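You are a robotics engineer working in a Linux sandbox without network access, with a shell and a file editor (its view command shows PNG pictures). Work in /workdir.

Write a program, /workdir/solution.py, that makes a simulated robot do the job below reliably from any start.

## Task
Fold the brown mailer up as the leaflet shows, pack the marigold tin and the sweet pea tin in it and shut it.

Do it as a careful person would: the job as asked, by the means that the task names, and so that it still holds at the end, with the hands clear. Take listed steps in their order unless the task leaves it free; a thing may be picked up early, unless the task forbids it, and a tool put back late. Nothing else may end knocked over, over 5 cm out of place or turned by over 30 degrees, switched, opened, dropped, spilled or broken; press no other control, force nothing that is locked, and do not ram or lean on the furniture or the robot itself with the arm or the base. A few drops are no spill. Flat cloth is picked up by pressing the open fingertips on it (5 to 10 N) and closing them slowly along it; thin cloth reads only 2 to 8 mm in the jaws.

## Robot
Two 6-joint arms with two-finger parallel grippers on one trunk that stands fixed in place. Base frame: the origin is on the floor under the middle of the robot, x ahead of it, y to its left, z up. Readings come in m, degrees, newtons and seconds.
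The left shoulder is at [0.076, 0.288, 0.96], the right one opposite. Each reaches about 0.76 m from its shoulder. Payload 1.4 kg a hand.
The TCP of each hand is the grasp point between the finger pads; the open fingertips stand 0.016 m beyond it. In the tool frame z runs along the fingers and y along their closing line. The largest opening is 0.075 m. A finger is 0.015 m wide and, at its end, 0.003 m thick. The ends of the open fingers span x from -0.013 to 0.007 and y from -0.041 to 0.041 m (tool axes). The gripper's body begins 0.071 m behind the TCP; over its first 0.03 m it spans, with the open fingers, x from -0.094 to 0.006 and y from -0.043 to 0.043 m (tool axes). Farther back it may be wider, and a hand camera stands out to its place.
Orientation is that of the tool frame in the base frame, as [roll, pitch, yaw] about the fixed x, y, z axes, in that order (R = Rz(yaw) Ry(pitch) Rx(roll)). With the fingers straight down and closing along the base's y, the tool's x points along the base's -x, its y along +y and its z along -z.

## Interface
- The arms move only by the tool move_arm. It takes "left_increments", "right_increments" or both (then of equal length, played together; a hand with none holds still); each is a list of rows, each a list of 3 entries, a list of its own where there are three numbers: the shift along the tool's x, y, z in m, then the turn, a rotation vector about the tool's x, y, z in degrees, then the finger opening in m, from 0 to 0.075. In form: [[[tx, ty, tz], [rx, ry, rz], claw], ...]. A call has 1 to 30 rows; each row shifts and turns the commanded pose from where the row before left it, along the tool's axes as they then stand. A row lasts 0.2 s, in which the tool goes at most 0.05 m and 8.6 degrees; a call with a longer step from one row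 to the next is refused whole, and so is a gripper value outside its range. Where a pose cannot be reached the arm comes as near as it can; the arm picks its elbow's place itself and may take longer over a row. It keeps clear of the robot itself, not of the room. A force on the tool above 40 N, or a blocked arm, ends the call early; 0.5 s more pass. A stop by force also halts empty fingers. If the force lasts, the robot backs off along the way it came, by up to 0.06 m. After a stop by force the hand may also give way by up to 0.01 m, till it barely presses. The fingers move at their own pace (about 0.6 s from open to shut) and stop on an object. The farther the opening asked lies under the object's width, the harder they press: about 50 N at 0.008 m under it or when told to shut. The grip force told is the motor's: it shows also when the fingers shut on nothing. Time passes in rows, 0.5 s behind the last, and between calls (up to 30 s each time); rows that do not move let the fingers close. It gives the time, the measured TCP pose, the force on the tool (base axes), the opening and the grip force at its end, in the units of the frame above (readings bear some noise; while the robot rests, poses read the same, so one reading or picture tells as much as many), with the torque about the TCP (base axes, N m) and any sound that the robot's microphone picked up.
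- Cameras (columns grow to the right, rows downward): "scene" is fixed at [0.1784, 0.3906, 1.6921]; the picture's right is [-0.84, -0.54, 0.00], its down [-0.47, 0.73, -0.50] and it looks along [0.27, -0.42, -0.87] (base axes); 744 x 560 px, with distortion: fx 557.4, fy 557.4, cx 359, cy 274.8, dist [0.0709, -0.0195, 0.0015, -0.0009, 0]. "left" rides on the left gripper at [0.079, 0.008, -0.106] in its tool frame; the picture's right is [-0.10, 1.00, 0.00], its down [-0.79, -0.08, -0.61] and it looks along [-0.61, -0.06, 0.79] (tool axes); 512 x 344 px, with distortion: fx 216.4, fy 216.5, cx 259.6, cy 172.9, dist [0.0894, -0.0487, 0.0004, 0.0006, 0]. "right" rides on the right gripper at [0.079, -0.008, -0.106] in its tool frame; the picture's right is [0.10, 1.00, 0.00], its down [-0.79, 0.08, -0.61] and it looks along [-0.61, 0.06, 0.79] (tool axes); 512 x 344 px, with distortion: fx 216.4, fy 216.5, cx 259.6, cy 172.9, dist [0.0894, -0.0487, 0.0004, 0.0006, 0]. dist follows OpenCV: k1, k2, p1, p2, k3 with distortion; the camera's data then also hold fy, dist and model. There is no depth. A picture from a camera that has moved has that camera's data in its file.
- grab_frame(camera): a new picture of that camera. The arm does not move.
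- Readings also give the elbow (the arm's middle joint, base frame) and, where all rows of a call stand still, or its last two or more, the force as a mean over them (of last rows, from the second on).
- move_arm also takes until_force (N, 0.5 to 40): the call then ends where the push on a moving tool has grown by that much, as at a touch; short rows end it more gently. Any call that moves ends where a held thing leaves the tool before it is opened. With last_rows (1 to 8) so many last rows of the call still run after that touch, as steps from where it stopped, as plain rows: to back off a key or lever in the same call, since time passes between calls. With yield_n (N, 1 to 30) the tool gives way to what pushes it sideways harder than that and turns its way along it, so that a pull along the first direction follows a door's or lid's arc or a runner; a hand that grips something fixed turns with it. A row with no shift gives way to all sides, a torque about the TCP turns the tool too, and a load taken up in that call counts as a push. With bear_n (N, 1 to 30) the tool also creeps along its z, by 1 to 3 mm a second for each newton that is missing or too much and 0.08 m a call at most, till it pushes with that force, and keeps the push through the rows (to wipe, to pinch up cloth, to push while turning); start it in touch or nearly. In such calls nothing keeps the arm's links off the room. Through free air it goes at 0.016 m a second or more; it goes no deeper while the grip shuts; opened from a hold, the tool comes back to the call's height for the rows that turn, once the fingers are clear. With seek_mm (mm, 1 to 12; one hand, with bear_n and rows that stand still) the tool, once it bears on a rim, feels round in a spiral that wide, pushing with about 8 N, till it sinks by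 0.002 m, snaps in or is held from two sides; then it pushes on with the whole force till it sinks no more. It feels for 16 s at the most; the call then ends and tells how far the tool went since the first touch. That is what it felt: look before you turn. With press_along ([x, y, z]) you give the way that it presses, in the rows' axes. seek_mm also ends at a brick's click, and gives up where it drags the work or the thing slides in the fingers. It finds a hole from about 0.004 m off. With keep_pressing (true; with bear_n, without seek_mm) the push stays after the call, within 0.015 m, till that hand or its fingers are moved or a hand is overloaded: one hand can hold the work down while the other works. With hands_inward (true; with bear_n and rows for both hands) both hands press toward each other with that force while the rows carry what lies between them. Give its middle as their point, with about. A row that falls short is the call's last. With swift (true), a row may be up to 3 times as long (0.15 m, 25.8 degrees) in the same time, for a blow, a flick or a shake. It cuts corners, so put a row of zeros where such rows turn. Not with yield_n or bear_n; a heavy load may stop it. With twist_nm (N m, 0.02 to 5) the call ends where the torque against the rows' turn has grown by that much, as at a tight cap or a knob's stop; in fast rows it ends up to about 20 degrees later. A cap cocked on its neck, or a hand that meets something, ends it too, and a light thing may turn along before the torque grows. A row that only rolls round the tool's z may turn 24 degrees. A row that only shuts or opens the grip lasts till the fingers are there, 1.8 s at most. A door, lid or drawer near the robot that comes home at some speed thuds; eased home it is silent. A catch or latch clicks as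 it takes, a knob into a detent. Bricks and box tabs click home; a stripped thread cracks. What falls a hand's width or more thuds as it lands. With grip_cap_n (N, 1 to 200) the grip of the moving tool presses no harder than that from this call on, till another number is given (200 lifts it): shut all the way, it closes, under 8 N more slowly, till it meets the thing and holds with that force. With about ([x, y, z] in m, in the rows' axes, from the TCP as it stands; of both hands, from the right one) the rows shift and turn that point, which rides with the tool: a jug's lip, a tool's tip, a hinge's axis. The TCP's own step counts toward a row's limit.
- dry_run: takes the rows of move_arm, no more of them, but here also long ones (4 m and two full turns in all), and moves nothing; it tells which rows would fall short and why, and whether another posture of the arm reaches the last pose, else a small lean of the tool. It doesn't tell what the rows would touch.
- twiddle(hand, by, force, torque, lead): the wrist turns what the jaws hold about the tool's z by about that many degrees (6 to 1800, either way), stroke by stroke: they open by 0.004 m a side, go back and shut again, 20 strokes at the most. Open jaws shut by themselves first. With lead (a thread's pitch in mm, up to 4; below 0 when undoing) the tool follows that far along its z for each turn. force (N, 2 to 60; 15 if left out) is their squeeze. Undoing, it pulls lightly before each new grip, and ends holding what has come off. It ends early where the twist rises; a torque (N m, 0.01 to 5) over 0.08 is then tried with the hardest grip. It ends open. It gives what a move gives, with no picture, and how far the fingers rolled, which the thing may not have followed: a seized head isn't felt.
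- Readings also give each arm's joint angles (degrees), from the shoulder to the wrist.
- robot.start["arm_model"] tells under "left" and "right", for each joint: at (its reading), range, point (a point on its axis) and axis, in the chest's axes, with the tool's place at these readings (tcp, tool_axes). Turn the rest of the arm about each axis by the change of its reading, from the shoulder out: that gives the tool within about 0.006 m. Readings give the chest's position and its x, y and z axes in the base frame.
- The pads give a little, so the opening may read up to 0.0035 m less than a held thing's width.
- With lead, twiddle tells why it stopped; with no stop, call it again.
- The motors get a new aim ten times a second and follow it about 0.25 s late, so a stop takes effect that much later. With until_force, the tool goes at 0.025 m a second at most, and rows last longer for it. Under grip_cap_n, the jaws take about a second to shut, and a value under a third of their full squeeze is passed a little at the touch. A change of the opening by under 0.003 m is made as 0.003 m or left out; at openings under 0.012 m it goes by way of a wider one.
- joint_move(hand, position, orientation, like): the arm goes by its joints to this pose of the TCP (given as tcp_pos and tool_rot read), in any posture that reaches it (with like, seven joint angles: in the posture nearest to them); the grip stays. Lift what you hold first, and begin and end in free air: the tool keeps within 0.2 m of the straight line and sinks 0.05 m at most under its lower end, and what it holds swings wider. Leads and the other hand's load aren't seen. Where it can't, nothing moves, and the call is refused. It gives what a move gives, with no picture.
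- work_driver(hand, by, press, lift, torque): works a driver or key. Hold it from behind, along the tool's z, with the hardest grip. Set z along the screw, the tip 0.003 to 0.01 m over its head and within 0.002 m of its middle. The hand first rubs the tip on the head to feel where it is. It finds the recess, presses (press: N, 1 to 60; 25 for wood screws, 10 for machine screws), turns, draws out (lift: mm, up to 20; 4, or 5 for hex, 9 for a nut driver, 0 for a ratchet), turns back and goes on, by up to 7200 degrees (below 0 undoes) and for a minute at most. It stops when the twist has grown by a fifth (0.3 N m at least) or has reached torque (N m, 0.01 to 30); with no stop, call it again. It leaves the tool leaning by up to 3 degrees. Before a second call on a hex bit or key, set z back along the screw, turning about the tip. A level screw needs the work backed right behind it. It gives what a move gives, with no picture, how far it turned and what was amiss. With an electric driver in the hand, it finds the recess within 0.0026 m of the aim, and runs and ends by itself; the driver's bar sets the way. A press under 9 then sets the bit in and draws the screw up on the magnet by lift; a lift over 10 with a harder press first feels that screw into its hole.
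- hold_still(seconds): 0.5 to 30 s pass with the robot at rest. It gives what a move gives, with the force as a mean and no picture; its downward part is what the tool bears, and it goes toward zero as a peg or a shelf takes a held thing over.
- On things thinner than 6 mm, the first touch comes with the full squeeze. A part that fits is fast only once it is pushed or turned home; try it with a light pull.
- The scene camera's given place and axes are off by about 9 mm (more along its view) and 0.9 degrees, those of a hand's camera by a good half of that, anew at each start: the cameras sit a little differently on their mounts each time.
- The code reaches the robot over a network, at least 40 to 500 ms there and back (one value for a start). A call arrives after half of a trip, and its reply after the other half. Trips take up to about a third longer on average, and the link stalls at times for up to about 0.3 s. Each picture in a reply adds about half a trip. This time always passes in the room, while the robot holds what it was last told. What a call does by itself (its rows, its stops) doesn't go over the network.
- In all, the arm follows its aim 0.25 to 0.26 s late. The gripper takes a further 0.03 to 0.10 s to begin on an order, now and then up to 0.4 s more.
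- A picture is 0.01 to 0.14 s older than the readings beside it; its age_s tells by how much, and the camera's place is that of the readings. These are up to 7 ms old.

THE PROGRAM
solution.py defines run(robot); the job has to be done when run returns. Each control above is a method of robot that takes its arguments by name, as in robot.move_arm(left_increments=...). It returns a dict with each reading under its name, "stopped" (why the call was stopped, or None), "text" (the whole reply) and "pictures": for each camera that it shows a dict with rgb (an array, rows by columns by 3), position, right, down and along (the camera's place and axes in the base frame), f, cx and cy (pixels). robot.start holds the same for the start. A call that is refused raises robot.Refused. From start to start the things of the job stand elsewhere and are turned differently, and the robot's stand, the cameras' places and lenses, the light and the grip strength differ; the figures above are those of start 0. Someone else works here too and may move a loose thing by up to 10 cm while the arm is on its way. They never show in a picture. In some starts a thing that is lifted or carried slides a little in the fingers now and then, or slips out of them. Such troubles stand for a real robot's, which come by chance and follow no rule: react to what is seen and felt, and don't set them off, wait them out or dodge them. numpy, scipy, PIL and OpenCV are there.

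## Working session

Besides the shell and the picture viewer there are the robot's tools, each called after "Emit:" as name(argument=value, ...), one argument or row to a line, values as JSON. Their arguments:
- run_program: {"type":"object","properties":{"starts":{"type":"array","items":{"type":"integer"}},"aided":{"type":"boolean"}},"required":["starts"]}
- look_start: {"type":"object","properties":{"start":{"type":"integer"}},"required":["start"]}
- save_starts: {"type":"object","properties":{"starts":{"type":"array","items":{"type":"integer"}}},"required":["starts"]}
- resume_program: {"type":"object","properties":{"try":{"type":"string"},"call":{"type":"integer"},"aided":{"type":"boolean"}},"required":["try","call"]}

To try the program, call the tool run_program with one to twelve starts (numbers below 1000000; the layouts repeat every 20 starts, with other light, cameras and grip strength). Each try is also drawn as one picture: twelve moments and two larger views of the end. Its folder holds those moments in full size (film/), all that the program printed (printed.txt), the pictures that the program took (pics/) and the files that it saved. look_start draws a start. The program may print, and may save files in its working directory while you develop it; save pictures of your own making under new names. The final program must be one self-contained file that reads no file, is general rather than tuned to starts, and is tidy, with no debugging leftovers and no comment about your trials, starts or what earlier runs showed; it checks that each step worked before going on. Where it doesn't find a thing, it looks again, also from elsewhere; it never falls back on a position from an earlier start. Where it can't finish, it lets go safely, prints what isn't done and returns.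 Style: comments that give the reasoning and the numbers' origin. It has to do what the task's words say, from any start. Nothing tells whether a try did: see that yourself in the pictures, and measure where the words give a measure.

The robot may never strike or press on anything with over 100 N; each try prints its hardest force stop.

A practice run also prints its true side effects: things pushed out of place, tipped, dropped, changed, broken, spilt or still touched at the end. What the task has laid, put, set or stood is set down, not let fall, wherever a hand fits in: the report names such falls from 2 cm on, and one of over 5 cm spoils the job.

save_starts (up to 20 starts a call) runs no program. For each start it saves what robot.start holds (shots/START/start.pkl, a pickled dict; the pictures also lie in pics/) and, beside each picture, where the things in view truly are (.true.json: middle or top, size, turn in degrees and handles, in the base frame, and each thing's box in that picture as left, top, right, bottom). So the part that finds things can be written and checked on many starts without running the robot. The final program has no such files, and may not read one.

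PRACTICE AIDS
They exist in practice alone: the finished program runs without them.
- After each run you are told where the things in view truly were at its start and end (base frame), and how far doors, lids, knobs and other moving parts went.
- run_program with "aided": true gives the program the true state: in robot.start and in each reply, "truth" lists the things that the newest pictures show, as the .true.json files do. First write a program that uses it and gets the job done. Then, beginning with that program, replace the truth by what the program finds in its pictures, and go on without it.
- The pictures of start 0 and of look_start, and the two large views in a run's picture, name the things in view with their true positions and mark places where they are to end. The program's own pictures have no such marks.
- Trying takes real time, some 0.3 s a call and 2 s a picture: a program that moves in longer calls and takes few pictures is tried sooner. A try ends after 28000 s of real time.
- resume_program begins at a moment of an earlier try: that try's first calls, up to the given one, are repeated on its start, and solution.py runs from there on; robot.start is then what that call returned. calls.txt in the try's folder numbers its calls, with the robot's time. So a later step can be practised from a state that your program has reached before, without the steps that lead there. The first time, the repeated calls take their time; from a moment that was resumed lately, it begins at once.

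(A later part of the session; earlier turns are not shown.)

```bash
cd /workdir; cat src/g_strokes.py
```

```text
FRONT, BACK = -Y, Y
# The flaps that are prised off the table: a point of the free edge, the way out over it, and how far off the crease is.
PRISED = {"left inner": ((-193, 0), -X, 50.3), "right inner": ((193, 0), X, 50.3),
          "front": ((25, -105.4), FRONT, 51.9), "tuck": ((0, 257), BACK, 47.2)}
HOOKED = 55     # a side flap whose two upper creases add up to more than this has been rolled over before


def side_of(name):
    return 1 if name.startswith("right") else -1


def tilted(out, tilt):
    return turn(np.cross(Z, out), tilt)


def blend(table, count):
    """Rows of numbers filled in evenly, `count` steps from each given row to the next."""
    table = np.array(table, float)
    return [row for a, b in zip(table, table[1:]) for row in np.linspace(a, b, count + 1)[1:]]


def prise_key(name, notches, reach, tilt, height=CARD, press=0, **more):
    """The jaws so many notches wider than a flap, the outer tip `reach` beyond its edge, then tilted about the inner tip."""
    edge, out, length = PRISED[name]
    gap, swing = length + notches * NOTCH, tilted(out, tilt)
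    pivot = vec(*edge, height) + (reach - gap - FINGER) * out
    return Key(pivot + swing @ out * (gap / 2 + FINGER), swing, gap, -press * Z, **more)


def prise_roll(name, notches):
    return [prise_key(name, notches, 0, -angle, press=16, angles={name: angle}) for angle in (5, 21, 37)]


def prise_stroke(name):
    """Starts a flap that lies flat. One fingertip presses the card at the crease, the other stands on the table
    and is shut against the flap's edge; then the hand rolls about the crease and friction carries the edge up.
    From 37 degrees the flap sinks back to about 13. The hand lands 3 degrees tilted, as the outer tip stands lower."""
    key, up = partial(prise_key, name, 7), dict(angles={name: 14})
    return Stroke(leanings(PRISED[name][1], range(-24, 25, 6), 0.3), above=[key(7, 3, 45, touching=False)],
                  near=[key(7, 3, 10)], land=[key(7, 3, press=22)], roll=prise_roll(name, 0),
                  away=[key(19, -37, press=4, **up), key(19, -37, 12, **up), key(19, -18, 50, **up)])


def hold_stroke(spot, shifts):
    """Shut fingertips press the floor on the table, hard enough for some 7 N of friction."""
    above = [Key(spot + 75 * Z, touching=False)]
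    return Stroke(pointings(range(0, 56, 11), shifts), above=above, near=[Key(spot + 10 * Z)],
                  press=[Key(spot), Key(spot + CARD * Z, force=-12 * Z)], away=[Key(spot + 10 * Z)] + above)


def wedge_runs(edge, out):
    """Shut fingers, laid low, slide under an edge that has been prised up."""
    key = lambda reach, height, **more: Key(edge + reach * out + (height + 2.4) * Z, tilted(out, WEDGE), **more)
    return dict(above=[key(16, 45, touching=False)], near=[key(12, 8), key(7, 0.5)], under=[key(-5, 0.5)])


def wall_key(name, out, along, radius, angle, tilt, pushing=True, **others):
    """A fingertip on the outer face of the front or back wall."""
    angles = {name: angle, **others}
    point, way = on_panel(name, angles, along, out[1] * (53.5 + radius), FINGER)
    # The crease takes about 50 N mm to start and twice that when folded right over; past 140 degrees
    # the flat ears meet the side flaps and have to be bent back as well.
    torque = 45 + 0.35 * angle + 7.5 * max(angle - 138, 0)
    return Key(point, tilted(out, tilt), force=pushing * way * torque / radius, angles=angles)


def overfold_runs(name, out, along, first, others=lambda angle: {}):
    """Card springs back by up to 66 degrees, so a wall that is to stand has to go to about 150."""
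    key = lambda angle, pushing: wall_key(name, out, along, 41, angle, 50, pushing, **others(angle))
    stands = {name: 91, **others(91), **{f'{side} {name} ear': -30 for side in ('left', 'right')}}
    back = [key(a, False) for a in np.linspace(155, 70, 9)]
    for left in back[-3:]:
        left.angles = stands
    clear = vec(along, 0, 0) + 90 * out
    return dict(over=[key(a, True) for a in np.linspace(first, 165, 13)], back=back,
                away=[Key(clear + h * Z, tilted(out, 50), angles=stands, touching=False) for h in (40, 70)])


def front_stroke():
    along = 25      # beside the notch
    rise = [wall_key("front", FRONT, along, *row) for row in blend([(47, 5, WEDGE), (46, 35, WEDGE), (42, 65, 50)], 4)]
    return Stroke(leanings(FRONT, range(-30, 31, 10)), **wedge_runs(vec(along, -105.4, 0), FRONT), rise=rise,
                  **overfold_runs("front", FRONT, along, 72))


def back_stroke():
    """The back wall has no free edge. So the fingertip lifts the tuck's edge, and slides down under lid and
    wall as these get steep enough to make room for the hand."""
    rise = []
    for v, back, lid, tuck in blend([(252, 0, 0, 12), (250, 16, 15, 15), (200, 24, 22, 12), (155, 46, 21, 12),
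                                     (97, 66, 8, 12)], 5):
        angles = dict(back=back, lid=lid, tuck=tuck)
        point, way = on_panel("tuck" if v > 209.8 else "lid" if v > 105.4 else "back", angles, 0, v, FINGER)
        rise.append(Key(point, tilted(BACK, WEDGE), force=way * (60 + 0.35 * back) / (v - 53.5), angles=angles))
    # In the end the lid comes to lie on the hand that holds the floor, and gives a little there.
    lid = lambda angle: dict(lid=np.clip(132 - angle, -33, 6), tuck=np.clip(140 - angle, -14, 11))
    return Stroke(leanings(BACK, range(-30, 31, 10)), **wedge_runs(vec(0, 257, 0), BACK), rise=rise,
                  **overfold_runs("back", BACK, 0, 72, lid))


def ear_stroke(name, angles):
    """A fingertip sweeps the ear round its upright crease, and so far on that it springs back to square.

    It pushes low down and leans away from the ear: a push higher up would tip the wall in and jam the ear on the
    side flap. Behind, the hand has to come in under the lid's wing, and turns along to bring its wide side past it.
    """
    side, wall = side_of(name), -1 if "front" in name else 1

    def key(radius, angle, now, torque=0, height=None, **more):
        turned = max(angle, 0)
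        height = np.interp(angle, (-40, 0, 70, 150), (20, 10, 10, 22)) if height is None else height
        point, way = on_panel(name, {**angles, name: angle}, side * (83.4 + radius), wall * (53.5 + height), 5)
        heading, tilt = (17 - 0.43 * turned, 42 + 0.08 * turned) if wall > 0 else (0.3 * turned - 35, 35)
        swing = turn(Z, side * heading) @ tilted(side * X, tilt)
        return Key(point, swing, force=way * torque / radius, angles={name: now}, **more)

    rest = angles.get(name, 0)
    return Stroke(leanings(side * X, range(-10, 11, 5), 0.2) if wall > 0 else pointings((0, 8), cost=0.3),
                  above=[key(42, rest - 22, rest, height=72, touching=False)],
                  near=[key(40, rest - 22, rest, touching=False)],
                  over=[key(38, a, a + 10, 15 + 0.15 * a) for a in np.linspace(rest, 155, 15)],
                  back=[key(38, a, max(a + 10, 85)) for a in np.linspace(140, 55, 7)],
                  away=[key(55, 50, 85, height=h, touching=False) for h in (30, 75)])


def square_stroke(name, angles):
    """Folding the ears tips their wall outward, and they then stand too high for a side flap to roll over them.
    So the jaws take one of them by its faces, and turn it with the wall till it stands on the floor."""
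    out, now = FRONT if name == "front" else BACK, min(angles[name], 88)

    def key(angle, height=28, gap=CARD, press=0, **more):
        swing = tilted(out, 90 - angle)
        return Key(53.5 * out + swing @ (height * Z - 27 * out), swing, gap, -press * Z, {name: min(angle, 90)}, **more)

    return Stroke(leanings(X, range(-56, 57, 8), 0.1, [(-84, 0, 0), (84, 0, 0)]),
                  above=[key(now, 75, 30, touching=False)], near=[key(now, gap=30)], shut=[key(now)],
                  right=[key(angle, press=3) for angle in np.linspace(now, 95, 5)[1:]],
                  away=[key(90, height, 30, touching=height < 50) for height in (28, 75)])


def side_angles(side, outer, top, inner):
    """Once a side flap is upright, it holds the ears square, and they hold the front and back wall."""
    held = dict.fromkeys(("front", "back", f"{side} front ear", f"{side} back ear"), 90) if outer >= 90 else {}
    return {**held, f"{side} outer": min(outer, 90), f"{side} top": top, f"{side} inner": inner}


def flap_key(side, radius, outer, top, inner, tilt, gap=0, off=0, **more):
    """The inner fingertip on the side flap's last panel, or `off` it."""
    out, angles = side_of(side) * X, side_angles(side, outer, top, inner)
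    point, way = on_panel(f"{side} inner", {**angles, f"{side} outer": outer}, out[0] * (142.7 + radius), 0, 1.2 + off)
    swing, force = tilted(out, tilt), (off == 0) * way * (35 + 0.25 * inner) / radius
    return Key(point + swing @ out * (gap + FINGER) / 2, swing, gap, force, angles, **more)


def side_grasps(side):
    return leanings(side_of(side) * X, range(-48, 49, 6), 0.1, [(0, v, 0) for v in (-20, -10, 0, 10, 20)])


def flap_stroke(side):
    """Raises the side flap until the outer wall stands against the ears. Let go, it sinks back to about 50 degrees."""
    out, sunk = side_of(side) * X, (50, 14, 14)
    rise = blend([(45, 0, 0, 12, WEDGE), (44, 25, 6, 17, WEDGE), (42, 60, 16, 26, 45), (38, 95, 30, 30, 30)], 5)
    return Stroke(side_grasps(side), **wedge_runs(193 * out, out), rise=[flap_key(side, *row) for row in rise],
                  back=[flap_key(side, *row, off=2) for row in blend([rise[-1], (35, *sunk, 35)], 5)],
                  away=[flap_key(side, r, *sunk, 35, off=25, touching=False) for r in (35, 60)])


def roll_stroke(side, angles):
    """The inner of two open fingers rolls the flap over the ears. The jaws come down astride the wall, which takes
    the inner wall down. Shut lightly and slid down the wall, they drag its tabs into the floor's slots.

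    A flap that has been rolled before and has sprung out again stays hooked. Then the outer finger raises the wall.
    """
    out, (outer, top, inner) = side_of(side) * X, (angles[f"{side} {part}"] for part in ("outer", "top", "inner"))

    def astride(height, gap, top, inner, down=0):
        """The outer finger lies along the wall's outer face, at u = 86.5."""
        return Key((86.5 - gap / 2) * out + height * Z, gap=gap, force=-down * Z, angles=side_angles(side, 90, top, inner))

    def propping(outer, tilt, gap, hook, back=0, **more):
        """The outer fingertip on the outer wall, or drawn `back` from it."""
        swing, folds = tilted(out, tilt), side_angles(side, outer, hook / 2, hook / 2)
        point, way = on_panel(f"{side} outer", folds, out[0] * 126, 0, 1.2 + (back > 0) * 6)
        return Key(point + swing @ (back * Z - (gap + FINGER) / 2 * out), swing, gap, (back == 0) * 2 * way, folds, **more)

    if top + inner < HOOKED:
        now = min(outer, 88), top, inner
        over = blend([(27, *now, 30), (27, 92, 28, 24, 20), (27, 92, 48, 42, 5), (28, 92, 58, 52, 0)], 5)
        first = dict(above=[flap_key(side, 70, *now, 30, 46, 25, touching=False)],
                     near=[flap_key(side, 27, *now, 30, 46, 18, touching=False)], over=[flap_key(side, *row, 46) for row in over])
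    else:
        now, hook = min(outer, 88), partial(max, top + inner)
        over = blend([(now, WEDGE, 75, hook(0)), (90, WEDGE, 75, hook(0)), (90, 48, 50, hook(62)), (90, 28, 42, hook(82)),
                      (90, 8, 39, hook(106))], 4)
        first = dict(above=[propping(now, WEDGE, 75, hook(0), 55, touching=False)],
                     near=[propping(now, WEDGE, 75, hook(0), 1)], over=[propping(*row) for row in over])
    done = side_angles(side, 90, 90, 90)
    return Stroke(side_grasps(side), **first,
                  down=[astride(32, 40, 66, 62, 2), astride(15, 37, 74, 70, 2)],
                  shut=[astride(h, gap, 94 - 0.55 * gap, 94.5 - 0.65 * gap) for h, gap in ((15, 27), (24, 17), (27, 7))],
                  home=[astride(h, 6.5, 90, 90, down) for h, down in ((25, 10), (21, 14))],
                  away=[Key(83.3 * out + h * Z, gap=30, angles=done, touching=h < 50) for h in (22, 75)])


def wing_stroke(side, angles):
    """The front one of two open fingers sweeps the wing round, low down so that the lid does not fold instead.
    Then the other finger is behind the lid, and the jaws fold the wing right over."""
    name, sign, lid = f"{side} wing", side_of(side), angles["lid"]

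    def key(fold, radius, gap, give=0, height=44, off=0, **more):
        folds = {"back": 90, "lid": lid + give, name: fold}
        point, way = on_panel(name, folds, sign * (78 + radius), 105.4 + height, 1.5 + off)
        force = (off == 0 and fold < 135) * way * (35 + 0.2 * fold) / radius
        return Key(point + (gap + FINGER) / 2 * BACK, gap=gap, force=force, angles=folds, **more)

    rest = angles.get(name, 0)
    sweep = blend([(rest, 28, 48, 0, 36), (max(rest, 35), 30, 48, 14, 38), (max(rest, 65), 32, 48, 12, 42),
                   (100, 31, 48, 4, 44), (125, 29, 42, 0, 44)], 3)
    shut = [key(fold, 28, gap) for fold, gap in ((140, 22), (160, 12), (172, 6))]
    away = [Key(vec(sign * u, 40, w), gap=70, angles={name: 95}, touching=u < 120) for u, w in ((62, 92), (100, 105), (135, 135))]
    above, near = (key(rest, 28, 48, 0, 36, 18, touching=False) for _ in range(2))
    above.frame[:3, 3] += 40 * sign * X + 30 * Z
    return Stroke(leanings(BACK, [sign * lean for lean in range(-80, -49, 5)], 0), above=[above], near=[near],
                  sweep=[key(*row) for row in sweep], shut=shut, away=away)


def tuck_stroke(angles):
    """The jaws take the tuck by its faces and bend it to 105 degrees. It must not go further: it is the tuck's
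    spring against the front wall that keeps the lid shut. The lid is bent back meanwhile, which spares the wrist
    a wide swing and leaves room for packing."""
    def key(lid, tuck, radius=31, gap=CARD, **more):
        folds = dict(back=90, lid=lid, tuck=tuck)
        T = panel_poses(folds)["tuck"]
        return Key(apply(T, (0, 209.8 + radius, CARD / 2)), T[:3, :3] @ turn(X, -90), gap, angles=folds, **more)

    lid, tuck = angles["lid"], angles["tuck"]
    return Stroke(leanings(Y, range(-60, 61, 10), 0.05, [(u, 0, 0) for u in (-40, 0, 40)]),
                  above=[key(lid, tuck, 80, gap=55, touching=False)], near=[key(lid, tuck, gap=55)], shut=[key(lid, tuck)],
                  bend=[key(*row) for row in blend([(lid, tuck), (-62, 105)], 10)],
                  back=[key(*row) for row in blend([(-62, 105), (-29, 58)], 5)],
                  away=[key(-29, 58, r, gap=40, touching=r < 50) for r in (31, 80)])


def tin_stroke(spot, grasps, opening, lift):
    """Down to a tin's place and up again, with the fingertips at half its height."""
    key = lambda height: Key(spot + (TIN_HEIGHT / 2 + height) * Z, gap=opening, touching=False)
    return Stroke(grasps, above=[key(lift)], near=[key(30), key(8)], down=[key(0)], away=[key(0), key(30), key(lift)])


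def tin_grasps(axes):
    """The pads' middles, 6 mm behind the tips, lie on the tin's axis."""
    return [(grasp(R, 6 * R[:, 2] * [1, 1, 0]), 12 + 12 * R[2, 2]) for R in axes]


def tuck_key(lid, tuck, spare=6, off=0, **more):
    """The front finger on the tuck's outer face, or `off` it; the hand so tilted that the other is `spare` over the lid."""
    folds, gap, radius = dict(back=90, lid=lid, tuck=tuck), 38, 31
    point, way = on_panel("tuck", folds, 0, 209.8 + radius, 1 + off)
    swing = tilted(FRONT, np.degrees(np.arcsin((radius * sin(tuck) + spare) / gap)) + lid - 90)
    force = (off == 0) * way * np.clip(0.045 * (tuck - 55), 0, 2.3)
    return Key(point + swing @ BACK * gap / 2, swing, gap, force, folds, **more)


def lower_stroke(angles):
    """Folds the lid half down, so that it springs back to about 25 degrees and leaves room for a hand behind it."""
    def key(lid, tuck, off=0, **more):
        point = on_panel("tuck", dict(back=90, lid=lid, tuck=tuck), 0, 209.8 + 34, FINGER + off)[0]
        return Key(point, tilted(FRONT, 0.3 * (lid + tuck) - 14), angles=dict(lid=lid, tuck=tuck), **more)

    lid, tuck = angles["lid"], angles["tuck"]
    return Stroke(leanings(FRONT, range(-40, 41, 10), 0.1), above=[key(lid, tuck, 40, touching=False)],
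                  near=[key(lid, tuck, 12, touching=False)], draw=[key(*row) for row in blend([(lid, tuck), (58, tuck + 12)], 10)],
                  away=[key(a, tuck, off) for a, off in ((50, 2), (38, 2), (25, 4), (25, 45))])


def lid_stroke(angles):
    """The front one of two open fingers bends the tuck in while the other keeps the lid from rising; the tuck's edge
    clears the front wall from a bend of 102 degrees on. Once it is inside, the finger on top presses the lid home.

    At first the lid has to give way faster than the tuck, or the fingertip would slip toward the crease.
    """
    def on_top(lid, tilt, gap, off=0, down=0, **more):
        folds, swing = dict(back=90, lid=lid, tuck=180 - lid), tilted(FRONT, tilt)
        return Key(on_panel("lid", folds, 0, 195, off)[0] + swing @ FRONT * gap / 2, swing, gap, -down * Z, folds, **more)

    lid, tuck = angles["lid"], angles["tuck"]
    low = min(lid + 22, 53)
    draw = blend([(lid, tuck, 6), (low, tuck + 13, 5), (low + 2, 85, 3), (low + 4, 109, 0), (69, 109, 0)], 4)
    return Stroke(leanings(FRONT, range(-40, 41, 10), 0.1), above=[tuck_key(lid, tuck, off=40, touching=False)],
                  near=[tuck_key(lid, tuck, off=12, touching=False)], draw=[tuck_key(*row) for row in draw],
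                  press=[on_top(69, 14, 38, 0, 1), on_top(72, 8, 50, 0, 1), on_top(81, 8, 50, 0, 3), on_top(90, 8, 50, 0, 5)],
                  away=[on_top(90, 8, 50, off, touching=off < 50) for off in (0, 10, 60)])


def stop_stroke():
    """Shut fingertips stand against the back wall, so that the box cannot slide away from a push on the tuck."""
    key = lambda off, height, **more: Key(vec(0, 54.3 + off, height), **more)
    clear = [key(15, 35, touching=False), key(30, 70, touching=False)]
    return Stroke(pointings(range(11, 67, 11)), above=clear[1:], near=clear[:1], press=[key(3, 35)], away=clear)


def carry_stroke(way, sides=False):
    """The jaws take the front wall, or a finished side wall, by its faces, and slide the box along `way`,
    its poses in its present frame. With a way that goes nowhere they just hold it."""
    key = lambda height, moved=np.eye(4), gap=CARD, **more: Key((27 + height) * Z, gap=gap, moved=moved, **more)
    grasps = leanings(FRONT, range(-50, 51, 10), 0.1, [(u, -54, 0) for u in (-45, -25, 25, 45)])
    grasps += leanings(X, range(-50, 51, 10), 0.1, [(u, v, 0) for u in (-83, 83) for v in (-25, 0)]) * sides
    return Stroke(grasps, above=[key(55, gap=40, touching=False)], near=[key(0, gap=40)], shut=[key(0)],
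                  slide=[key(3, T) for T in way[:-1]] + [key(0, way[-1])],
                  away=[key(height, way[-1], gap=30, touching=height == 0) for height in (0, 55)])


def drag_stroke(way, spot):
    """Shut fingertips press the flat blank at a spot, and draw that along `way`, the blank's poses in its present frame.
    The hand does not turn along. The card's friction on the table is some 0.45 of the press."""
    key = lambda height, moved=np.eye(4), **more: Key(spot + height * Z, moved[:3, :3].T, moved=moved, **more)
    moves = np.diff([apply(T, spot) for T in [np.eye(4), *way]], axis=0)
    slide = [key(CARD, T, force=10 * (0.45 * move / max(np.linalg.norm(move), 2) - Z)) for T, move in zip(way, moves)]
    return Stroke(pointings((0, 12, 24)), above=[key(60, touching=False)], near=[key(10)], press=[key(CARD, force=-10 * Z)],
                  slide=slide, away=[key(h, way[-1]) for h in (CARD, 10, 60)])
```

```bash
cd /workdir; cat src/m_mover.py src/n_job.py src/o_run.py
```

```text
PLACES = np.array(list(product(range(225, 560, 25), range(-30, 451, 30), range(-180, 180, 15))), float)
BOXES = np.array([placed(*place) for place in PLACES])
# Where a hand may press the blank, as long as the wall that the spot hangs on lies flat.
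DRAG_SPOTS = [(None, 115, 0), (None, 50, -35), ("front", 105, -75), ("back", 105, 75), ("back", 50, 130), ("back", 50, 190)]
MOVE_COST = 7       # so much merit is given up rather than move the box
GOOD_ENOUGH = 1.5   # some 7 degrees of slack and 7 mm of room


def turned_near(place, other):
    """The same place, with its yaw counted so that it is within half a turn of the other's."""
    return place - 360 * np.round((place - other)[..., 2:] / 360) * Z


def haul(place, other):
    """How far apart two places of the box are; a degree counts as 3 mm."""
    return np.linalg.norm((turned_near(place, other) - other) * [1, 1, 3], axis=-1)


def arc(place, other):
    """The box's poses on the even curve from one place to another, on which it turns about a fixed pole."""
    *chord, swing = turned_near(other, place) - place
    parts = np.linspace(0, 1, int(haul(place, other) / 14) + 2)[1:]
    lengths = parts * np.sinc(parts * swing / 360) / np.sinc(swing / 360)
    shifts = lengths[:, None] * (turn(Z, (parts - 1) * swing / 2) @ vec(*chord, 0))
    return pose(vec(*place[:2], TABLE) + shifts, turn(Z, place[2] + parts * swing))


class Mover(Surveyor):
    """The arms cannot point back at their shoulders, so the box has to be turned and shifted to suit each step."""

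    def __init__(self, robot):
        super().__init__(robot)
        self.charts = {}
        self.tried = defaultdict(list)      # for each task, where the box lay at each attempt

    def outlook(self, tasks):
        """What each place is worth for these tasks to come, if the box is moved whenever that pays."""
        worth = np.zeros(len(PLACES))
        for task in reversed(tasks):
            if task.name not in self.charts:
                self.charts[task.name] = task.step(task.before).chart(BOXES, self)
            worth += self.charts[task.name] - self.charts[task.name].max()
            worth = np.maximum(worth - worth.max(), -MOVE_COST)
        return worth

    def way_to(self, goal):
        """The first leg of a free way for the box, which may go round one corner; None if there is no such way."""
        now, card = placement(self.box), thinned(card_points(self.angles, RIMS), 8)
        margin = min(15, self.margin(self.box[None], card)[0] - 2)
        corners = PLACES[self.margin(BOXES, card) > 15]
        for corner in [goal, *corners[np.argsort(haul(corners, now) + haul(corners, goal))[:600]]]:
            if haul(now, corner) > 5 and self.margin(np.vstack([arc(now, corner), arc(corner, goal)]), card).min() > margin:
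                return list(inverse(self.box) @ arc(now, corner))
        return None

    def best_place(self, step, chart, later):
        worth = chart - chart.max() + self.outlook(later) - haul(PLACES, placement(self.box)) / 150
        for _ in range(25):
            k = worth.argmax()
            if chart[k] <= NO_GO / 2:
                break
            plan = step.plan(BOXES[k], self)
            if plan and plan[0] > chart[k] - 4 and self.way_to(PLACES[k]):
                return PLACES[k], plan[0]
            worth[haul(PLACES, PLACES[k]) < 50] -= 3       # its neighbours are likely to fail alike
            worth[k] = -np.inf
        raise NoWay("there is no place for the box where the arms can work on it")

    def arrange(self, task, later):
        """Where no plan keeps well clear of the card, one that grazes it has to do."""
        for self.leeway in (0, 5):
            with suppress(NoWay):
                return self.bring_to_hand(task, later)
        self.leeway = 12
        return self.bring_to_hand(task, later)

    def bring_to_hand(self, task, later):
        """Returns the grips for a task, once the box lies where it can be done, and not where it has failed twice."""
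        goal, promised = None, np.inf
        shunned = lambda places: sum(8 * (haul(places, place) < 70) for place in self.tried[task.name][1:])
        for _ in range(10):
            step, now = task.step(self.angles), placement(self.box)
            chart, plan = step.chart(BOXES, self) - shunned(PLACES), step.plan(self.box, self)
            arrived = goal is not None and haul(now, goal) < 25
            if plan and (arrived or plan[0] - shunned(now) > min(chart.max() - MOVE_COST, GOOD_ENOUGH, promised - 3)):
                return plan[1:]
            try:
                if goal is None or arrived:
                    goal, promised = self.best_place(step, chart, later)
                self.slide_toward(goal)
            except NoWay:
                if plan:
                    return plan[1:]
                raise
        raise Trouble("the box does not get to its place")

    def drag_steps(self, way):
        """Two fingertips of one hand only skid when they try to turn the blank; so each hand takes a spot of its own.
        These are the steps for the three handiest pairs of spots."""
        spots = [vec(side * u, v, 0) for side in (-1, 1) for wall, u, v in DRAG_SPOTS if self.angles.get(wall, 0) < 5]
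        lie = np.array([apply(T, spots) for T in (self.box, self.box @ way[-1])])
        far = [np.linalg.norm(lie[..., :2] - handy, axis=-1).max(0) ** 2 for handy in ((380, 330), (380, -330))]
        pairs = sorted((left + right, k, m) for (k, left), (m, right) in product(*map(enumerate, far))
                       if np.linalg.norm(spots[k] - spots[m]) > 190)
        return [Step(self.angles, drag_stroke(way, spots[k]), drag_stroke(way, spots[m]), ["left"]) for _, k, m in pairs[:3]]

    def slide_toward(self, goal):
        """Slides the box as far along its way as the hands can in one go."""
        way = self.way_to(goal) or []
        for count in range(len(way), 0, -max(1, len(way) // 8)):
            steps = (self.drag_steps(way[:count]) if self.angles.get("front", 0) < 60 else
                     [Step(self.angles, carry_stroke(way[:count], len(self.locked) > 10))])
            plan = next(filter(None, (step.plan(self.box, self, -20) for step in steps)), None)
            if plan:
                break
        else:
            raise NoWay("no hand can slide the box")
        _, grip, mate = plan
        self.begin(grip, mate).take_hold()
        self.trail = [self.box] + [self.box @ T for T in way[:count]]
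        if mate:
            grip.arm.move_together(zip(grip.stations("slide"), mate.stations("slide")))
            mate.let_go()
        else:
            grip.play("slide", step=20)
        grip.let_go()
        self.box = self.box @ way[count - 1]
        self.inspect()

    def begin(self, grip, holder=None):
        """Brings the hands to their strokes; each checks with its own camera where the box is before it goes down."""
        self.park(grip.arm if holder else grip.arm.partner)
        if holder:
            holder.come()
            self.aim_at_box(holder.arm)
            holder.take_hold()
        grip.come()
        self.aim_at_box(grip.arm)
        return grip


class Folder(Mover):
    """How each stroke is played."""

    def prise(self, name, grip):
        """As the jaws close, the inner tip draws the card against the outer one, and then sticks and slips by turns.
        The roll has to begin while it sticks, and before it has got far onto the flap, which it would hold down."""
        grip.play("near", step=20, free=True)
        grip.arm.settle()
        grip.play("land", step=3)
        tilt = 3
        for notches in range(6, -2, -1):
            grip.play([prise_key(name, notches, max(0, (notches - 5) * NOTCH), tilt, press=22)], step=3)
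            tilt += np.clip(0.2 * (grip.arm.grip - 7), -0.6, 0.6)       # at about 7 N, both tips bear alike
            if notches <= 1 and grip.arm.grip >= 8:
                break
        grip.play(prise_roll(name, notches), swing=5.5)
        grip.play("away", step=8)

    def wedge(self, grip):
        grip.play("near", step=15, free=True)
        grip.arm.settle()
        grip.play("under", step=3)

    def overfold(self, grip, beyond=0):
        grip.play("over")
        grip.insist("over", beyond)
        grip.play("back")
        grip.play("away", step=12)

    def raise_wall(self, grip):
        self.wedge(grip)
        grip.play("rise")
        self.overfold(grip, 4)      # under 7 N the arm bends by about that much, which its readings do not show

    def fold_ear(self, grip):
        grip.play("near", step=15, free=True)
        grip.arm.settle()
        self.overfold(grip)

    def square_wall(self, grip):
        grip.take_hold()
        grip.play("right")
        grip.let_go()

    def raise_flap(self, grip):
        self.wedge(grip)
        grip.play("rise")
        grip.play("back")
        grip.play("away", step=12)

    def roll_flap(self, side, grip):
        grip.play("near", step=15, free=True)
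        grip.play("over")
        grip.play("down", step=4)
        clicks = grip.arm.clicks
        grip.play("shut")
        grip.pinch("shut", 4)
        for key in grip.stroke.runs["home"]:
            if grip.arm.clicks == clicks:
                grip.play([key])
        grip.play(grip.stroke.runs["away"][:1])
        grip.let_go()
        if grip.arm.clicks > clicks:
            self.clicked.add(side)

    def fold_wing(self, grip):
        grip.play("near", step=15, free=True)
        grip.arm.settle()
        grip.play("sweep")
        grip.play("shut")
        grip.pinch("shut", 50)
        grip.let_go()

    def bend_tuck(self, grip):
        grip.play("near", step=15, free=True)
        grip.pinch("shut", 15)
        grip.play("bend", step=10, swing=7)
        grip.play("back", step=10, swing=7)
        grip.let_go()

    def packing(self, name, angles):
        """The step that puts a tin down: at one end of the box, or well beside the tin that is already there."""
        place = self.things[name].place[:3, 3]
        arm = min(self.arms.values(), key=lambda arm: np.linalg.norm(arm.chain.points[0] - place))
        u = next((-np.sign(u) * np.clip(68 - abs(u), 36, 47) for u, _, _ in self.packed.values()), 72 * TINS.index(name) - 36)
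        return pack_step((u, -3), arm.hand, angles)

    def reach_for(self, name, put):
        """Brings the open hand over a tin, with the same lean that setting it down needs, so that it stays level."""
        arm, things = put.arm, self.things
        picking = lambda grasps: tin_stroke(apply(inverse(self.box), things[name].place[:3, 3] + (things[name].height - TIN_HEIGHT) * Z),
                                            grasps, 75, 50).among(self.angles)
        for _ in range(3):
            stroke = picking([(pose(0 * Z, turn(Z, way)) @ put.chosen, 0) for way in range(0, 360, 10)])
            self.things = {key: thing for key, thing in things.items() if key not in (name, "board")}
            G, self.things = stroke.choose(arm, self.box, self)[1], things
            if G is None:
                raise Trouble(f"the {name} is out of reach")
            Grip(self, arm, stroke, G).come()
            before = things.pop(name).place[:3, 3]
            now = self.note_tin(name, self.look(arm.hand), before[:2], 120)
            if now is None or name in self.packed:
                break
            if np.linalg.norm(now - before) < 12:
                return Grip(self, arm, picking([(G, 0)]), G)
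        raise Trouble(f"the {name} is not where it was")

    def set_down(self, grip):
        grip.pinching = True
        grip.come()
        grip.arm.settle()
        grip.play("near", step=10)
        grip.play("down", step=3)
        grip.arm.load = np.zeros((0, 3))
        grip.let_go()

    def pack(self, name, put):
        arm, pick = put.arm, self.reach_for(name, put)
        holding = lambda: 2 * TIN_RADIUS - 12 < arm.gap < 2 * TIN_RADIUS + 5
        pick.play("near", step=15, free=True)
        arm.settle()
        pick.play("down")
        pick.pinch("down", 25)
        tin = self.things.pop(name)
        if not holding():
            pick.let_go()
            raise Trouble(f"the {name} was missed")
        arm.load = apply(inverse(arm.pose()) @ tin.place, ring(TIN_RADIUS, tin.height - TIN_HEIGHT))
        try:
            pick.play("away", step=12)
            put.pinching = True
            put.come()
            self.aim_at_box(arm)
        except Trouble:
            if holding():
                self.set_down(pick)
            raise
        finally:
            if not holding():
                arm.load = np.zeros((0, 3))
        if not holding():
            raise Trouble(f"the {name} has slipped out")
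        self.set_down(put)
        self.note_tin(name, self.look(arm.hand), self.box[:2, 3], 120)

    def lower_lid(self, grip):
        grip.play("near", step=15, free=True)
        grip.play("draw")
        grip.play("away")

    def shut_lid(self, grip):
        grip.play("near", step=15, free=True)
        grip.arm.settle()
        grip.play("draw", step=5)
        grip.play("press", step=4)
        grip.play("away", step=12)


# `done` is asked with the degrees that a fold may fall short by; `guesses` are the folds after a success and after usual failures;
# `before` are the folds at its beginning if all goes as expected.
Task = namedtuple("Task", "name done step work guesses before")
SIDES = ("left", "right")
ATTEMPTS = 8


class Job(Folder):
    """Always does the first thing that the pictures show to be still undone."""

    def __init__(self, robot):
        super().__init__(robot)
        self.tasks, self.clicked, self.passed = [], set(), set()
        self.list_tasks()

    def add(self, name, done, step, work, *guesses):
        before = {name: angle for task in self.tasks for guess in task.guesses[:1] for name, angle in guess.items()}
        self.tasks.append(Task(name, done, step, work, guesses, before))

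    def past(self, *limits):
        """A test for any one of some folds, or of sums of folds, being past its angle."""
        return lambda ease: any(sum(self.angles.get(name, 0) for name in names) > angle - ease for *names, angle in limits)

    def list_tasks(self):
        """In the leaflet's order, after the four free edges have been prised off the table."""
        for name, root in (("left inner", "left outer"), ("right inner", "right outer"), ("front", "front"), ("tuck", "back")):
            self.add(f"prise the {name} flap", self.past((name, 9), (root, 30)), partial(prise_step, name),
                     partial(self.prise, name), {name: 12})
        ears = lambda wall: {f"{side} {wall} ear": -38 for side in SIDES}
        self.add("raise the back wall", self.past(("back", 83), ("left back ear", 15)), partial(wall_step, "back"), self.raise_wall,
                 {"back": 95, "lid": -7, "tuck": 7, "left wing": 0, "right wing": 0, **ears("back")})
        self.add("raise the front wall", self.past(("front", 83), ("left front ear", 15)), partial(wall_step, "front"), self.raise_wall,
                 {"front": 95, **ears("front")})
        for side, wall in product(SIDES, ("back", "front")):
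            name = f"{side} {wall} ear"
            self.add(f"fold the {name} in", self.past((name, 68), (f"{side} outer", 25)), partial(ear_step, name),
                     self.fold_ear, {name: 85})
        for wall in ("back", "front"):      # the ears pass under the side flaps' creases from 84 degrees on
            self.add(f"square the {wall} wall", self.past((wall, 86)), partial(square_step, wall), self.square_wall, {wall: 89})
        for side in SIDES:      # an outer wall only stays up once its inner wall has latched
            self.add(f"raise the {side} flap", self.past((f"{side} outer", 35), (f"{side} top", f"{side} inner", HOOKED + 8)),
                     partial(flap_step, side), self.raise_flap, side_angles(side, 48, 10, 15))
            self.add(f"roll the {side} flap in", lambda ease, side=side: f"{side} inner" in self.locked,
                     partial(roll_step, side), partial(self.roll_flap, side),
                     side_angles(side, 90, 90, 90), side_angles(side, 65, 45, 45))
        for side in SIDES:
            self.add(f"fold the {side} wing", self.past((f"{side} wing", 92), ("lid", 15)), partial(wing_step, side),
                     self.fold_wing, {f"{side} wing": 97, "lid": -5})
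        self.add("bend the tuck", self.past(("tuck", 42), ("lid", 15)), tuck_step, self.bend_tuck, {"lid": -23, "tuck": 49})
        for name in TINS:
            self.add(f"pack the {name}", lambda ease, name=name: name in self.packed, partial(self.packing, name),
                     partial(self.pack, name))
        self.add("lower the lid", self.past(("lid", 15)), lower_step, self.lower_lid, {"lid": 26, "tuck": 50})
        self.add("shut the lid", self.past(("lid", 84)), lid_step, self.shut_lid,
                 {"lid": 90, "tuck": 90, "left wing": 92, "right wing": 92}, {"lid": 35, "tuck": 60})

    def undone(self):
        """Each attempt makes a task 1 degree easier. Folds are seen to about 2 degrees, so one that has passed gets 4 more."""
        return [task for task in self.tasks if not task.done(len(self.tried[task.name]) + 4 * (task.name in self.passed))]

    def attempt(self, task, later):
        try:
            grip, holder = self.arrange(task, later)
        finally:
            self.tried[task.name].append(placement(self.box))
        self.begin(grip, holder)
        self.guesses = list(task.guesses)
        task.work(grip)
        if holder:
            holder.let_go()

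    def take_stock(self):
        """A side counts as latched when it stands square and its tabs have clicked, or have been pressed home twice."""
        for arm in self.arms.values():
            self.withdraw(arm)
        self.inspect()
        for side in SIDES:
            home = side_angles(side, 90, 90, 90)
            outer, top, inner = (self.angles.get(f"{side} {part}", 0) for part in ("outer", "top", "inner"))
            if outer > 80 and outer + top + inner > 255 and (side in self.clicked or len(self.tried[f"roll the {side} flap in"]) > 1):
                self.locked.update(home)
                self.angles.update(home)
        for name in TINS:
            if name not in self.things and name not in self.packed:
                self.seek_tin(name, [self.look("scene")])

    def finish(self):
        self.survey()
        while self.undone():
            task, *later = self.undone()
            self.passed.update(earlier.name for earlier in self.tasks[:self.tasks.index(task)])
            if len(self.tried[task.name]) == ATTEMPTS:
                raise Trouble(f"{ATTEMPTS} attempts to {task.name} have failed")
            try:
                self.attempt(task, later)
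            except Trouble as trouble:
                print(f"Could not {task.name}: {trouble}.")
            self.take_stock()

    def stand_clear(self):
        """Lowers what a hand may still hold till it rests, lets go, and takes both hands away."""
        for arm in self.arms.values():
            if len(arm.load):
                with suppress(Trouble):
                    arm.move(raised(arm.goal(), TABLE - apply(arm.goal(), arm.load)[:, 2].min()), step=5, until_force=15)
                arm.load = np.zeros((0, 3))
                arm.move(arm.pose(), 75)
            self.withdraw(arm)
        for arm in self.arms.values():
            with suppress(Trouble):
                self.park(arm)


def run(robot):
    job = Job(robot)
    try:
        job.finish()
    except (Trouble, robot.Refused) as trouble:
        print(f"Stopped: {trouble}. Not done: {', '.join(task.name for task in job.undone())}.")
    job.stand_clear()
```

```bash
cd /workdir; cat src/l_watch.py src/l_xsurvey.py; cat src/e_state.py
```

```text
def sightings(arm, target, distances):
    """Tool poses that have the target above the fingers in the hand's picture: from all round, in all rolls."""
    camera = arm.mount @ pose(0 * Z, turn(X, 18))
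    axes = np.array([turn(Z, way) @ turn(Y, 180 - slant) @ turn(Z, roll)
                     for way in range(0, 360, 30) for slant in (10, 27, 44) for roll in range(0, 360, 30)])
    return np.concatenate([pose(target - distance * axes[:, :, 2], axes) @ inverse(camera) for distance in distances])


class Watcher(Bench):
    """Takes the pictures, and keeps what is known of the box up to date."""

    def __init__(self, robot):
        super().__init__(robot)
        self.scene, self.casts = camera_pose(robot.start["pictures"]["scene"]), {}
        self.doubts = dict(scene=(15, 1.5), left=(15, 4), right=(15, 4))      # in mm and degrees, till calibrated
        self.trail = []         # where else the box may have been left on a slide
        self.locked = {}        # the folds that the latched side walls hold

    def look(self, camera):
        picture, arm = self.robot.grab_frame(camera=camera)["pictures"][camera], self.arms.get(camera)
        if arm:     # the picture comes with a fresher reading of the arm's pose
            arm.q = arm.chain.solve(camera_pose(picture) @ inverse(arm.given_mount), arm.q)[0]
        parts = [BEAM_POINTS] + [part for each in self.arms.values() for part in each.parts(each is not arm)]
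        view = View(picture, arm.pose() @ arm.mount if arm else self.scene, self.doubts[camera], parts, self.casts.get(camera))
        self.casts[camera], view.name = view.cast, camera
        view.discount(lambda spots: np.all([spots[:, 0] > self.edge, np.linalg.norm(spots[:, :2] - (350, 100), axis=1) < 650] +
                                           [thing.beside(spots) > 12 for thing in self.things.values()], 0))
        return view

    def look_at(self, target, arms=None, distances=(300, 370, 450), liking=lambda arm, poses: 0, room=35):
        """Takes a picture from the best of the poses in reach: near, liked, and not far from where the arm is."""
        choices = []
        for arm in arms or self.arms.values():
            poses = sightings(arm, target, distances)
            slack = arm.slack(poses)
            poses, slack = poses[slack > 2], slack[slack > 2]
            far = np.linalg.norm((poses @ arm.mount)[:, :3, 3] - target, axis=1)
            way = abs(arm.chain.rough(poses)[0] - arm.aim) @ vec(1, 1, 1, 0.5, 0.5, 0.2)
            merits = np.minimum(slack, 8) - far / 20 - way / 40 + liking(arm, poses)
            choices += [(merit, arm, T) for merit, T in zip(merits, poses)]
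        rooms = {arm: self.room_for(arm, 75) for arm in self.arms.values()}
        for _, arm, T in sorted(choices, key=lambda choice: -choice[0]):
            if rooms[arm](T[None]) > room and apply(T, HAND_CORNERS)[:, 2].min() > TABLE + 50:
                with suppress(NoWay):
                    self.travel(arm, T, 75)
                    return arm, self.look(arm.hand)
        raise Trouble("no hand can get a view")

    def look_round(self, shape, points, views):
        """One more view of these points of the box: from where they are least hidden, and well off the views so far."""
        target = (points.min(0) + points.max(0)) / 2

        def liking(arm, poses):
            eyes, which = np.unique(np.round((poses @ arm.mount)[:, :3, 3]), axis=0, return_inverse=True)
            shown = np.array([1 - (shape.hits(eye, points) < -1.2).any(0).mean() for eye in eyes])
            near = cdist(eyes - target, [view.camera[:3, 3] - target for view in views] + [Z], "cosine").min(1)
            return (25 * shown + np.minimum(np.degrees(np.arccos(1 - near)), 55) / 3)[which]

        return self.look_at(target, None, (260, 320, 400), liking)[1]

    def inspect(self):
        """Finds out how the box lies and is folded: as it was, or as one of the guesses has it, or in between."""
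        worked = {name for guess in self.guesses for name in guess}
        self.angles = {**dict.fromkeys(worked, 0), **self.angles}
        states = [Shape(self.box, {**self.angles, **guess, **self.locked}) for guess in [*self.guesses, {}]]
        shown = [k for k, name in enumerate(NAMES) if name in worked or not worked]
        points, views = states[0].points[np.isin(EDGE_PANEL[states[0].used], shown)], []
        for searches in (SEARCHES[2:], SEARCHES[1:], SEARCHES):
            for _ in range(2):
                views.append(self.look_round(states[0], points[::len(points) // 40 + 1], views))
                self.park(self.arms[views[-1].name])
            views.append(self.look("scene"))
            box = max([self.box, *self.trail], key=lambda box: Shape(box, states[0].angles).score(views))
            shape, fitted = max((estimate(Shape(box, state.angles), views, worked, self.locked, searches) for state in states),
                                key=lambda pair: pair[0].score(pair[1]))
            if agreement(shape, fitted)[0] > 0.55:
                self.box, self.angles, self.guesses, self.trail = shape.box, {**shape.angles, **self.locked}, [], []
                return
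            worked, views = set(self.angles), views[-3:]
        raise Trouble("the pictures do not show how the box stands")

    def aim_at_box(self, arm):
        """A hand's own camera tells best where the box is for that hand."""
        doubt = [5, 5, 2] + [2 if name in self.angles and name not in self.locked else 1e-3 for name in HINGES]
        shape, _, views = fit(Shape(self.box, self.angles), [self.look(arm.hand)], doubt, (16, 12, 8, 5, 3, 2, 2))
        share, count = agreement(shape, views)
        if share > 0.5:
            self.box = shape.box
        elif count > 40 and share < 0.35:
            raise Trouble("the box is not where it was")


FIXED = np.full(3 + len(HINGES), 1e-3)


class Surveyor(Watcher):
    """Finds what is on the table, and measures the robot against the flat blank."""

    def __init__(self, robot):
        super().__init__(robot)
        self.packed = {}        # where in the box each tin has been seen

    def survey(self):
        for _ in range(3):
            self.find_blank()
            views = self.measure_arms()
            if views:
                return self.find_things(views)
        raise Trouble("the pictures of the flat mailer do not agree with each other")

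    def measure_arms(self):
        """Calibrates both arms and the scene camera. Returns the views, or None if the blank was moved meanwhile."""
        shots, touches, views = [], [], []
        for arm in self.arms.values():
            self.park(arm.partner)
            postures = [arm.chain.home]
            for distances in [(340, 420)] * 2 + [(210, 260, 340)] * 6:
                views += self.add_shot(arm, distances, postures, shots)
                self.box, misses = calibrate(shots, touches, self.box)
            if sum(shot[0] is arm and miss < 6 for shot, miss in zip(shots, misses)) < 5 or sum(np.greater(misses, 6)) > 2:
                return None
            shots = list(compress(shots, np.less(misses, 6)))
            touches.append(self.touch(arm))
            self.box = calibrate(shots, touches, self.box)[0]
        for arm in self.arms.values():
            self.park(arm)
            self.doubts[arm.hand] = (1, 0.25)
        for view in views:
            view.camera = self.box @ view.camera
        seen = self.camera_on_blank(self.look("scene"))
        if seen:
            self.scene, self.doubts["scene"] = self.box @ seen[0], (4, 0.4)
        return views

    def find_things(self, views):
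        """The table's edge, the leaflet beyond the blank, and the tins on their board."""
        x, y, _ = placement(self.box)
        views.append(self.look("scene"))
        self.edge = find_edge(views, (x, y))
        leaflet = find_leaflet(views[-1:], (x + 300, y, 0))
        if leaflet is None:
            leaflet = find_leaflet([self.look_at(vec(x + 250, y, TABLE + 60), distances=(450, 520))[1]], (x + 300, y, 0))
        if leaflet is not None:
            self.things["leaflet"] = Thing(leaflet @ pose(200 * X), vec(200, 220), 4, 280, 0.5)
        for name in TINS:
            self.seek_tin(name, views[-1:])
        a, b = (self.things[name].place[:2, 3] for name in TINS)
        self.things["board"] = Thing(placed(*(a + b) / 2, angle_of(*b - a) + 90), vec(55, 100), 0, BOARD)
        self.note_board(self.look_at(vec(*(a + b) / 2, TABLE))[1])

    def note_board(self, view):
        board = self.things.get("board")
        place = board and find_board([view], placement(board.place))
        if place is not None:
            board.place = place

    def note_tin(self, name, view, near, span):
        """Looks for a tin round a place; it stands on the board, unless it is seen off it, or in the box."""
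        foot, place = BOARD, find_tin(name, [view], near, span, BOARD)
        if place is not None and "board" in self.things and self.things["board"].beside(place[:3, 3]) > 0:
            foot, place = 0, find_tin(name, [view], place[:2, 3], 24, 0)
        if place is None:
            return None
        self.things[name], spot = Thing(place, vec(0, 0), TIN_RADIUS, foot + TIN_HEIGHT), apply(inverse(self.box), place[:3, 3])
        self.packed.pop(name, None)
        if (abs(spot[:2]) < (60, 33)).all():       # the inside, less a tin's radius, and 7 mm for what is seen amiss
            self.packed[name] = spot
            del self.things[name]
        return place[:3, 3]

    def seek_tin(self, name, views):
        """Finds a tin roughly in these views or in new ones from all over the table, and then from close by."""
        far = (self.look_at(vec(max(x, self.edge + 150), y, TABLE), distances=(400, 460))[1]
               for x, y in product((350, 520), (-150, -350, 100, 350)))
        for view in chain(views, far):
            near = self.note_tin(name, view, (self.edge + 250, 0), 480)
            if near is not None:
                view = self.look_at(near + 30 * Z, distances=(230, 300, 400), liking=lambda arm, poses: -20 * (poses @ arm.mount)[:, 2, 2])[1]
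                self.note_board(view)
                if self.note_tin(name, view, near[:2], 60) is not None:
                    return
            self.things.pop(name, None)
            self.packed.pop(name, None)
        raise Trouble(f"the {name} is nowhere to be seen")

    def find_blank(self):
        views = [self.look("scene")]
        for arm in self.arms.values():
            self.park(arm)
        for x, y in ((330, 150), (330, 400), (330, -150), (450, 100)):
            arm, view = self.look_at(vec(x, y, TABLE), distances=(400, 460), liking=lambda arm, poses: -poses[:, 0, 3] / 20)
            views += [view, self.look("scene")]
            self.park(arm)
            place = search(views, lambda view: view.card, FLAT, (380, 100, 0), (210, 420, 174), (21, 21, 12))[0]
            found = [self.blank_in(view, place) for view in views]
            place, share = max(found, key=lambda pair: pair[1])
            if share > 0.6:
                self.box = placed(*place)
                # Till the leaflet is found, the hands keep to this side of the blank's far end.
                self.things["leaflet"] = Thing(placed(place[0] + 500, place[1], 0), vec(300, 600), 0, 330, 0.3)
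                return
        raise Trouble("the mailer is nowhere to be seen")

    def blank_in(self, view, near):
        """Where one view has the blank, and the share of it that it shows there."""
        for spans, steps in (((64, 64, 16), (8, 8, 4)), ((9, 9, 4), (3, 3, 1))):
            near, share = search([view], lambda view: view.card, FLAT, near, spans, steps)
        return near, share

    def camera_on_blank(self, view):
        """The view's camera in the blank's frame and the covariance of that, or None if it does not show the blank."""
        place, share = self.blank_in(view, placement(self.box))
        view.camera = self.box @ inverse(placed(*place)) @ view.camera
        shape, covariance, (view,) = fit(Shape(self.box, {}), [view], FIXED, (30, 30, 24, 18, 14, 10, 7, 5, 3, 2, 2))
        agreed, count = agreement(shape, [view])
        if share > 0.25 and agreed > 0.6 and count > 50:
            return inverse(self.box) @ view.camera, covariance[-6:, -6:]
        return None

    def add_shot(self, arm, distances, postures, shots):
        """Looks at the blank in a posture that differs as much as may be from the earlier ones.
        Returns the view, if it is any good, with its camera in the blank's frame."""
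        unlike = lambda arm, poses: cdist(*(q * vec(1, 1, 1, 1, 1, 0.35) for q in (arm.chain.rough(poses)[0], postures))).min(1) / 3
        view = self.look_at(apply(self.box, 30 * Y), [arm], distances, unlike)[1]
        postures.append(arm.q)
        seen = self.camera_on_blank(view)
        if seen:
            # The joints' play adds about 1 mm and 0.3 degrees to what the picture leaves open.
            weights = np.linalg.inv(np.linalg.cholesky(seen[1] + np.diag(np.repeat((1, 0.3), 3) ** 2)))
            marks = fingertip_marks(arm.gap)
            pixels = [find_fingertip(view.picture, near) for near in project(view.picture, arm.mount, marks)]
            found = [pixel is not None for pixel in pixels]
            shots.append((arm, arm.q, seen[0], weights, marks[found], np.reshape(list(compress(pixels, found)), (-1, 2)), view.picture))
            view.camera = seen[0]
        return [view] if seen else []

    def touch(self, arm):
        """Sets the shut fingertips lightly on the card, which tells their length."""
        stroke = floor_hold(product((-110, 0, 110), (-30, 30)))
        plan = Step({}, stroke, hands=[arm.hand]).plan(self.box, self, -100)
        if not plan:
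            raise Trouble(f"the {arm.hand} hand cannot reach the mailer")
        grip = plan[1]
        grip.come()
        grip.play("near", step=20, free=True)
        arm.settle()
        grip.play([Key(CARD * Z, force=-4 * Z)], step=3)
        touch = arm, arm.q, apply(inverse(grip.chosen), apply(grip.chosen, 16 * Z) * [1, 1, 0])
        grip.play("away", step=10)
        return touch


# Ever finer searches for the box's x, y and yaw: how far each goes either way, and in what steps.
SEARCHES = [((260, 400, 180), (20, 20, 12)), ((120, 120, 40), (12, 12, 8)), ((24, 24, 8), (4, 4, 2)), ((4, 4, 2), (1, 1, 1))]


def swung(shape, views, name, changes):
    """Tries one fold at other angles; the outer panels swing along, or keep their heading."""
    children = [child for child in shape.angles if PANELS[child][0] == name and np.array_equal(PANELS[child][2], PANELS[name][2])]
    tried = [(change, {name: shape.angles[name] + change, **{child: shape.angles[child] - change for child in kept}})
             for change in changes for kept in ([[], children] if children and change else [[]])]
    shapes = [(change, Shape(shape.box, {**shape.angles, **folds})) for change, folds in tried]
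    return max(shapes, key=lambda pair: pair[1].score(views) - 0.15 * abs(pair[0]))[1]


def estimate(shape, views, worked, locked, searches):
    """The state near this one that the views bear out best, with the views set right.
    The `worked` folds may be far off."""
    marks = thinned(card_points(shape.angles, RIMS), 20), 1
    place = narrow_down(views, lambda view: view.evidence, marks, placement(shape.box), *searches)[0]
    shape = max(shape, Shape(placed(*place), shape.angles), key=lambda shape: shape.score(views))
    doubt = [8, 8, 3] + [1e-3 if name in locked or name not in shape.angles else 10 if name in worked else 4 for name in HINGES]
    for changes in ((-45, -32, -21, -11, 0, 11, 21, 32, 45), (-12, -6, 0, 6, 12)):
        for name in HINGES:
            if name in worked and name not in locked:
                shape = swung(shape, views, name, changes)
        shape, _, fitted = fit(shape, views, doubt, (10, 7, 5, 3, 2, 2))
    return shape, fitted


def agreement(shape, views):
    """The share of the edges that the views have where this state puts them, and how many could be judged."""
    clear, weight = np.hstack([shape.edges(view, 2)[3:] for view in views])
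    return clear @ weight / (weight.sum() + 1), weight.sum()
```

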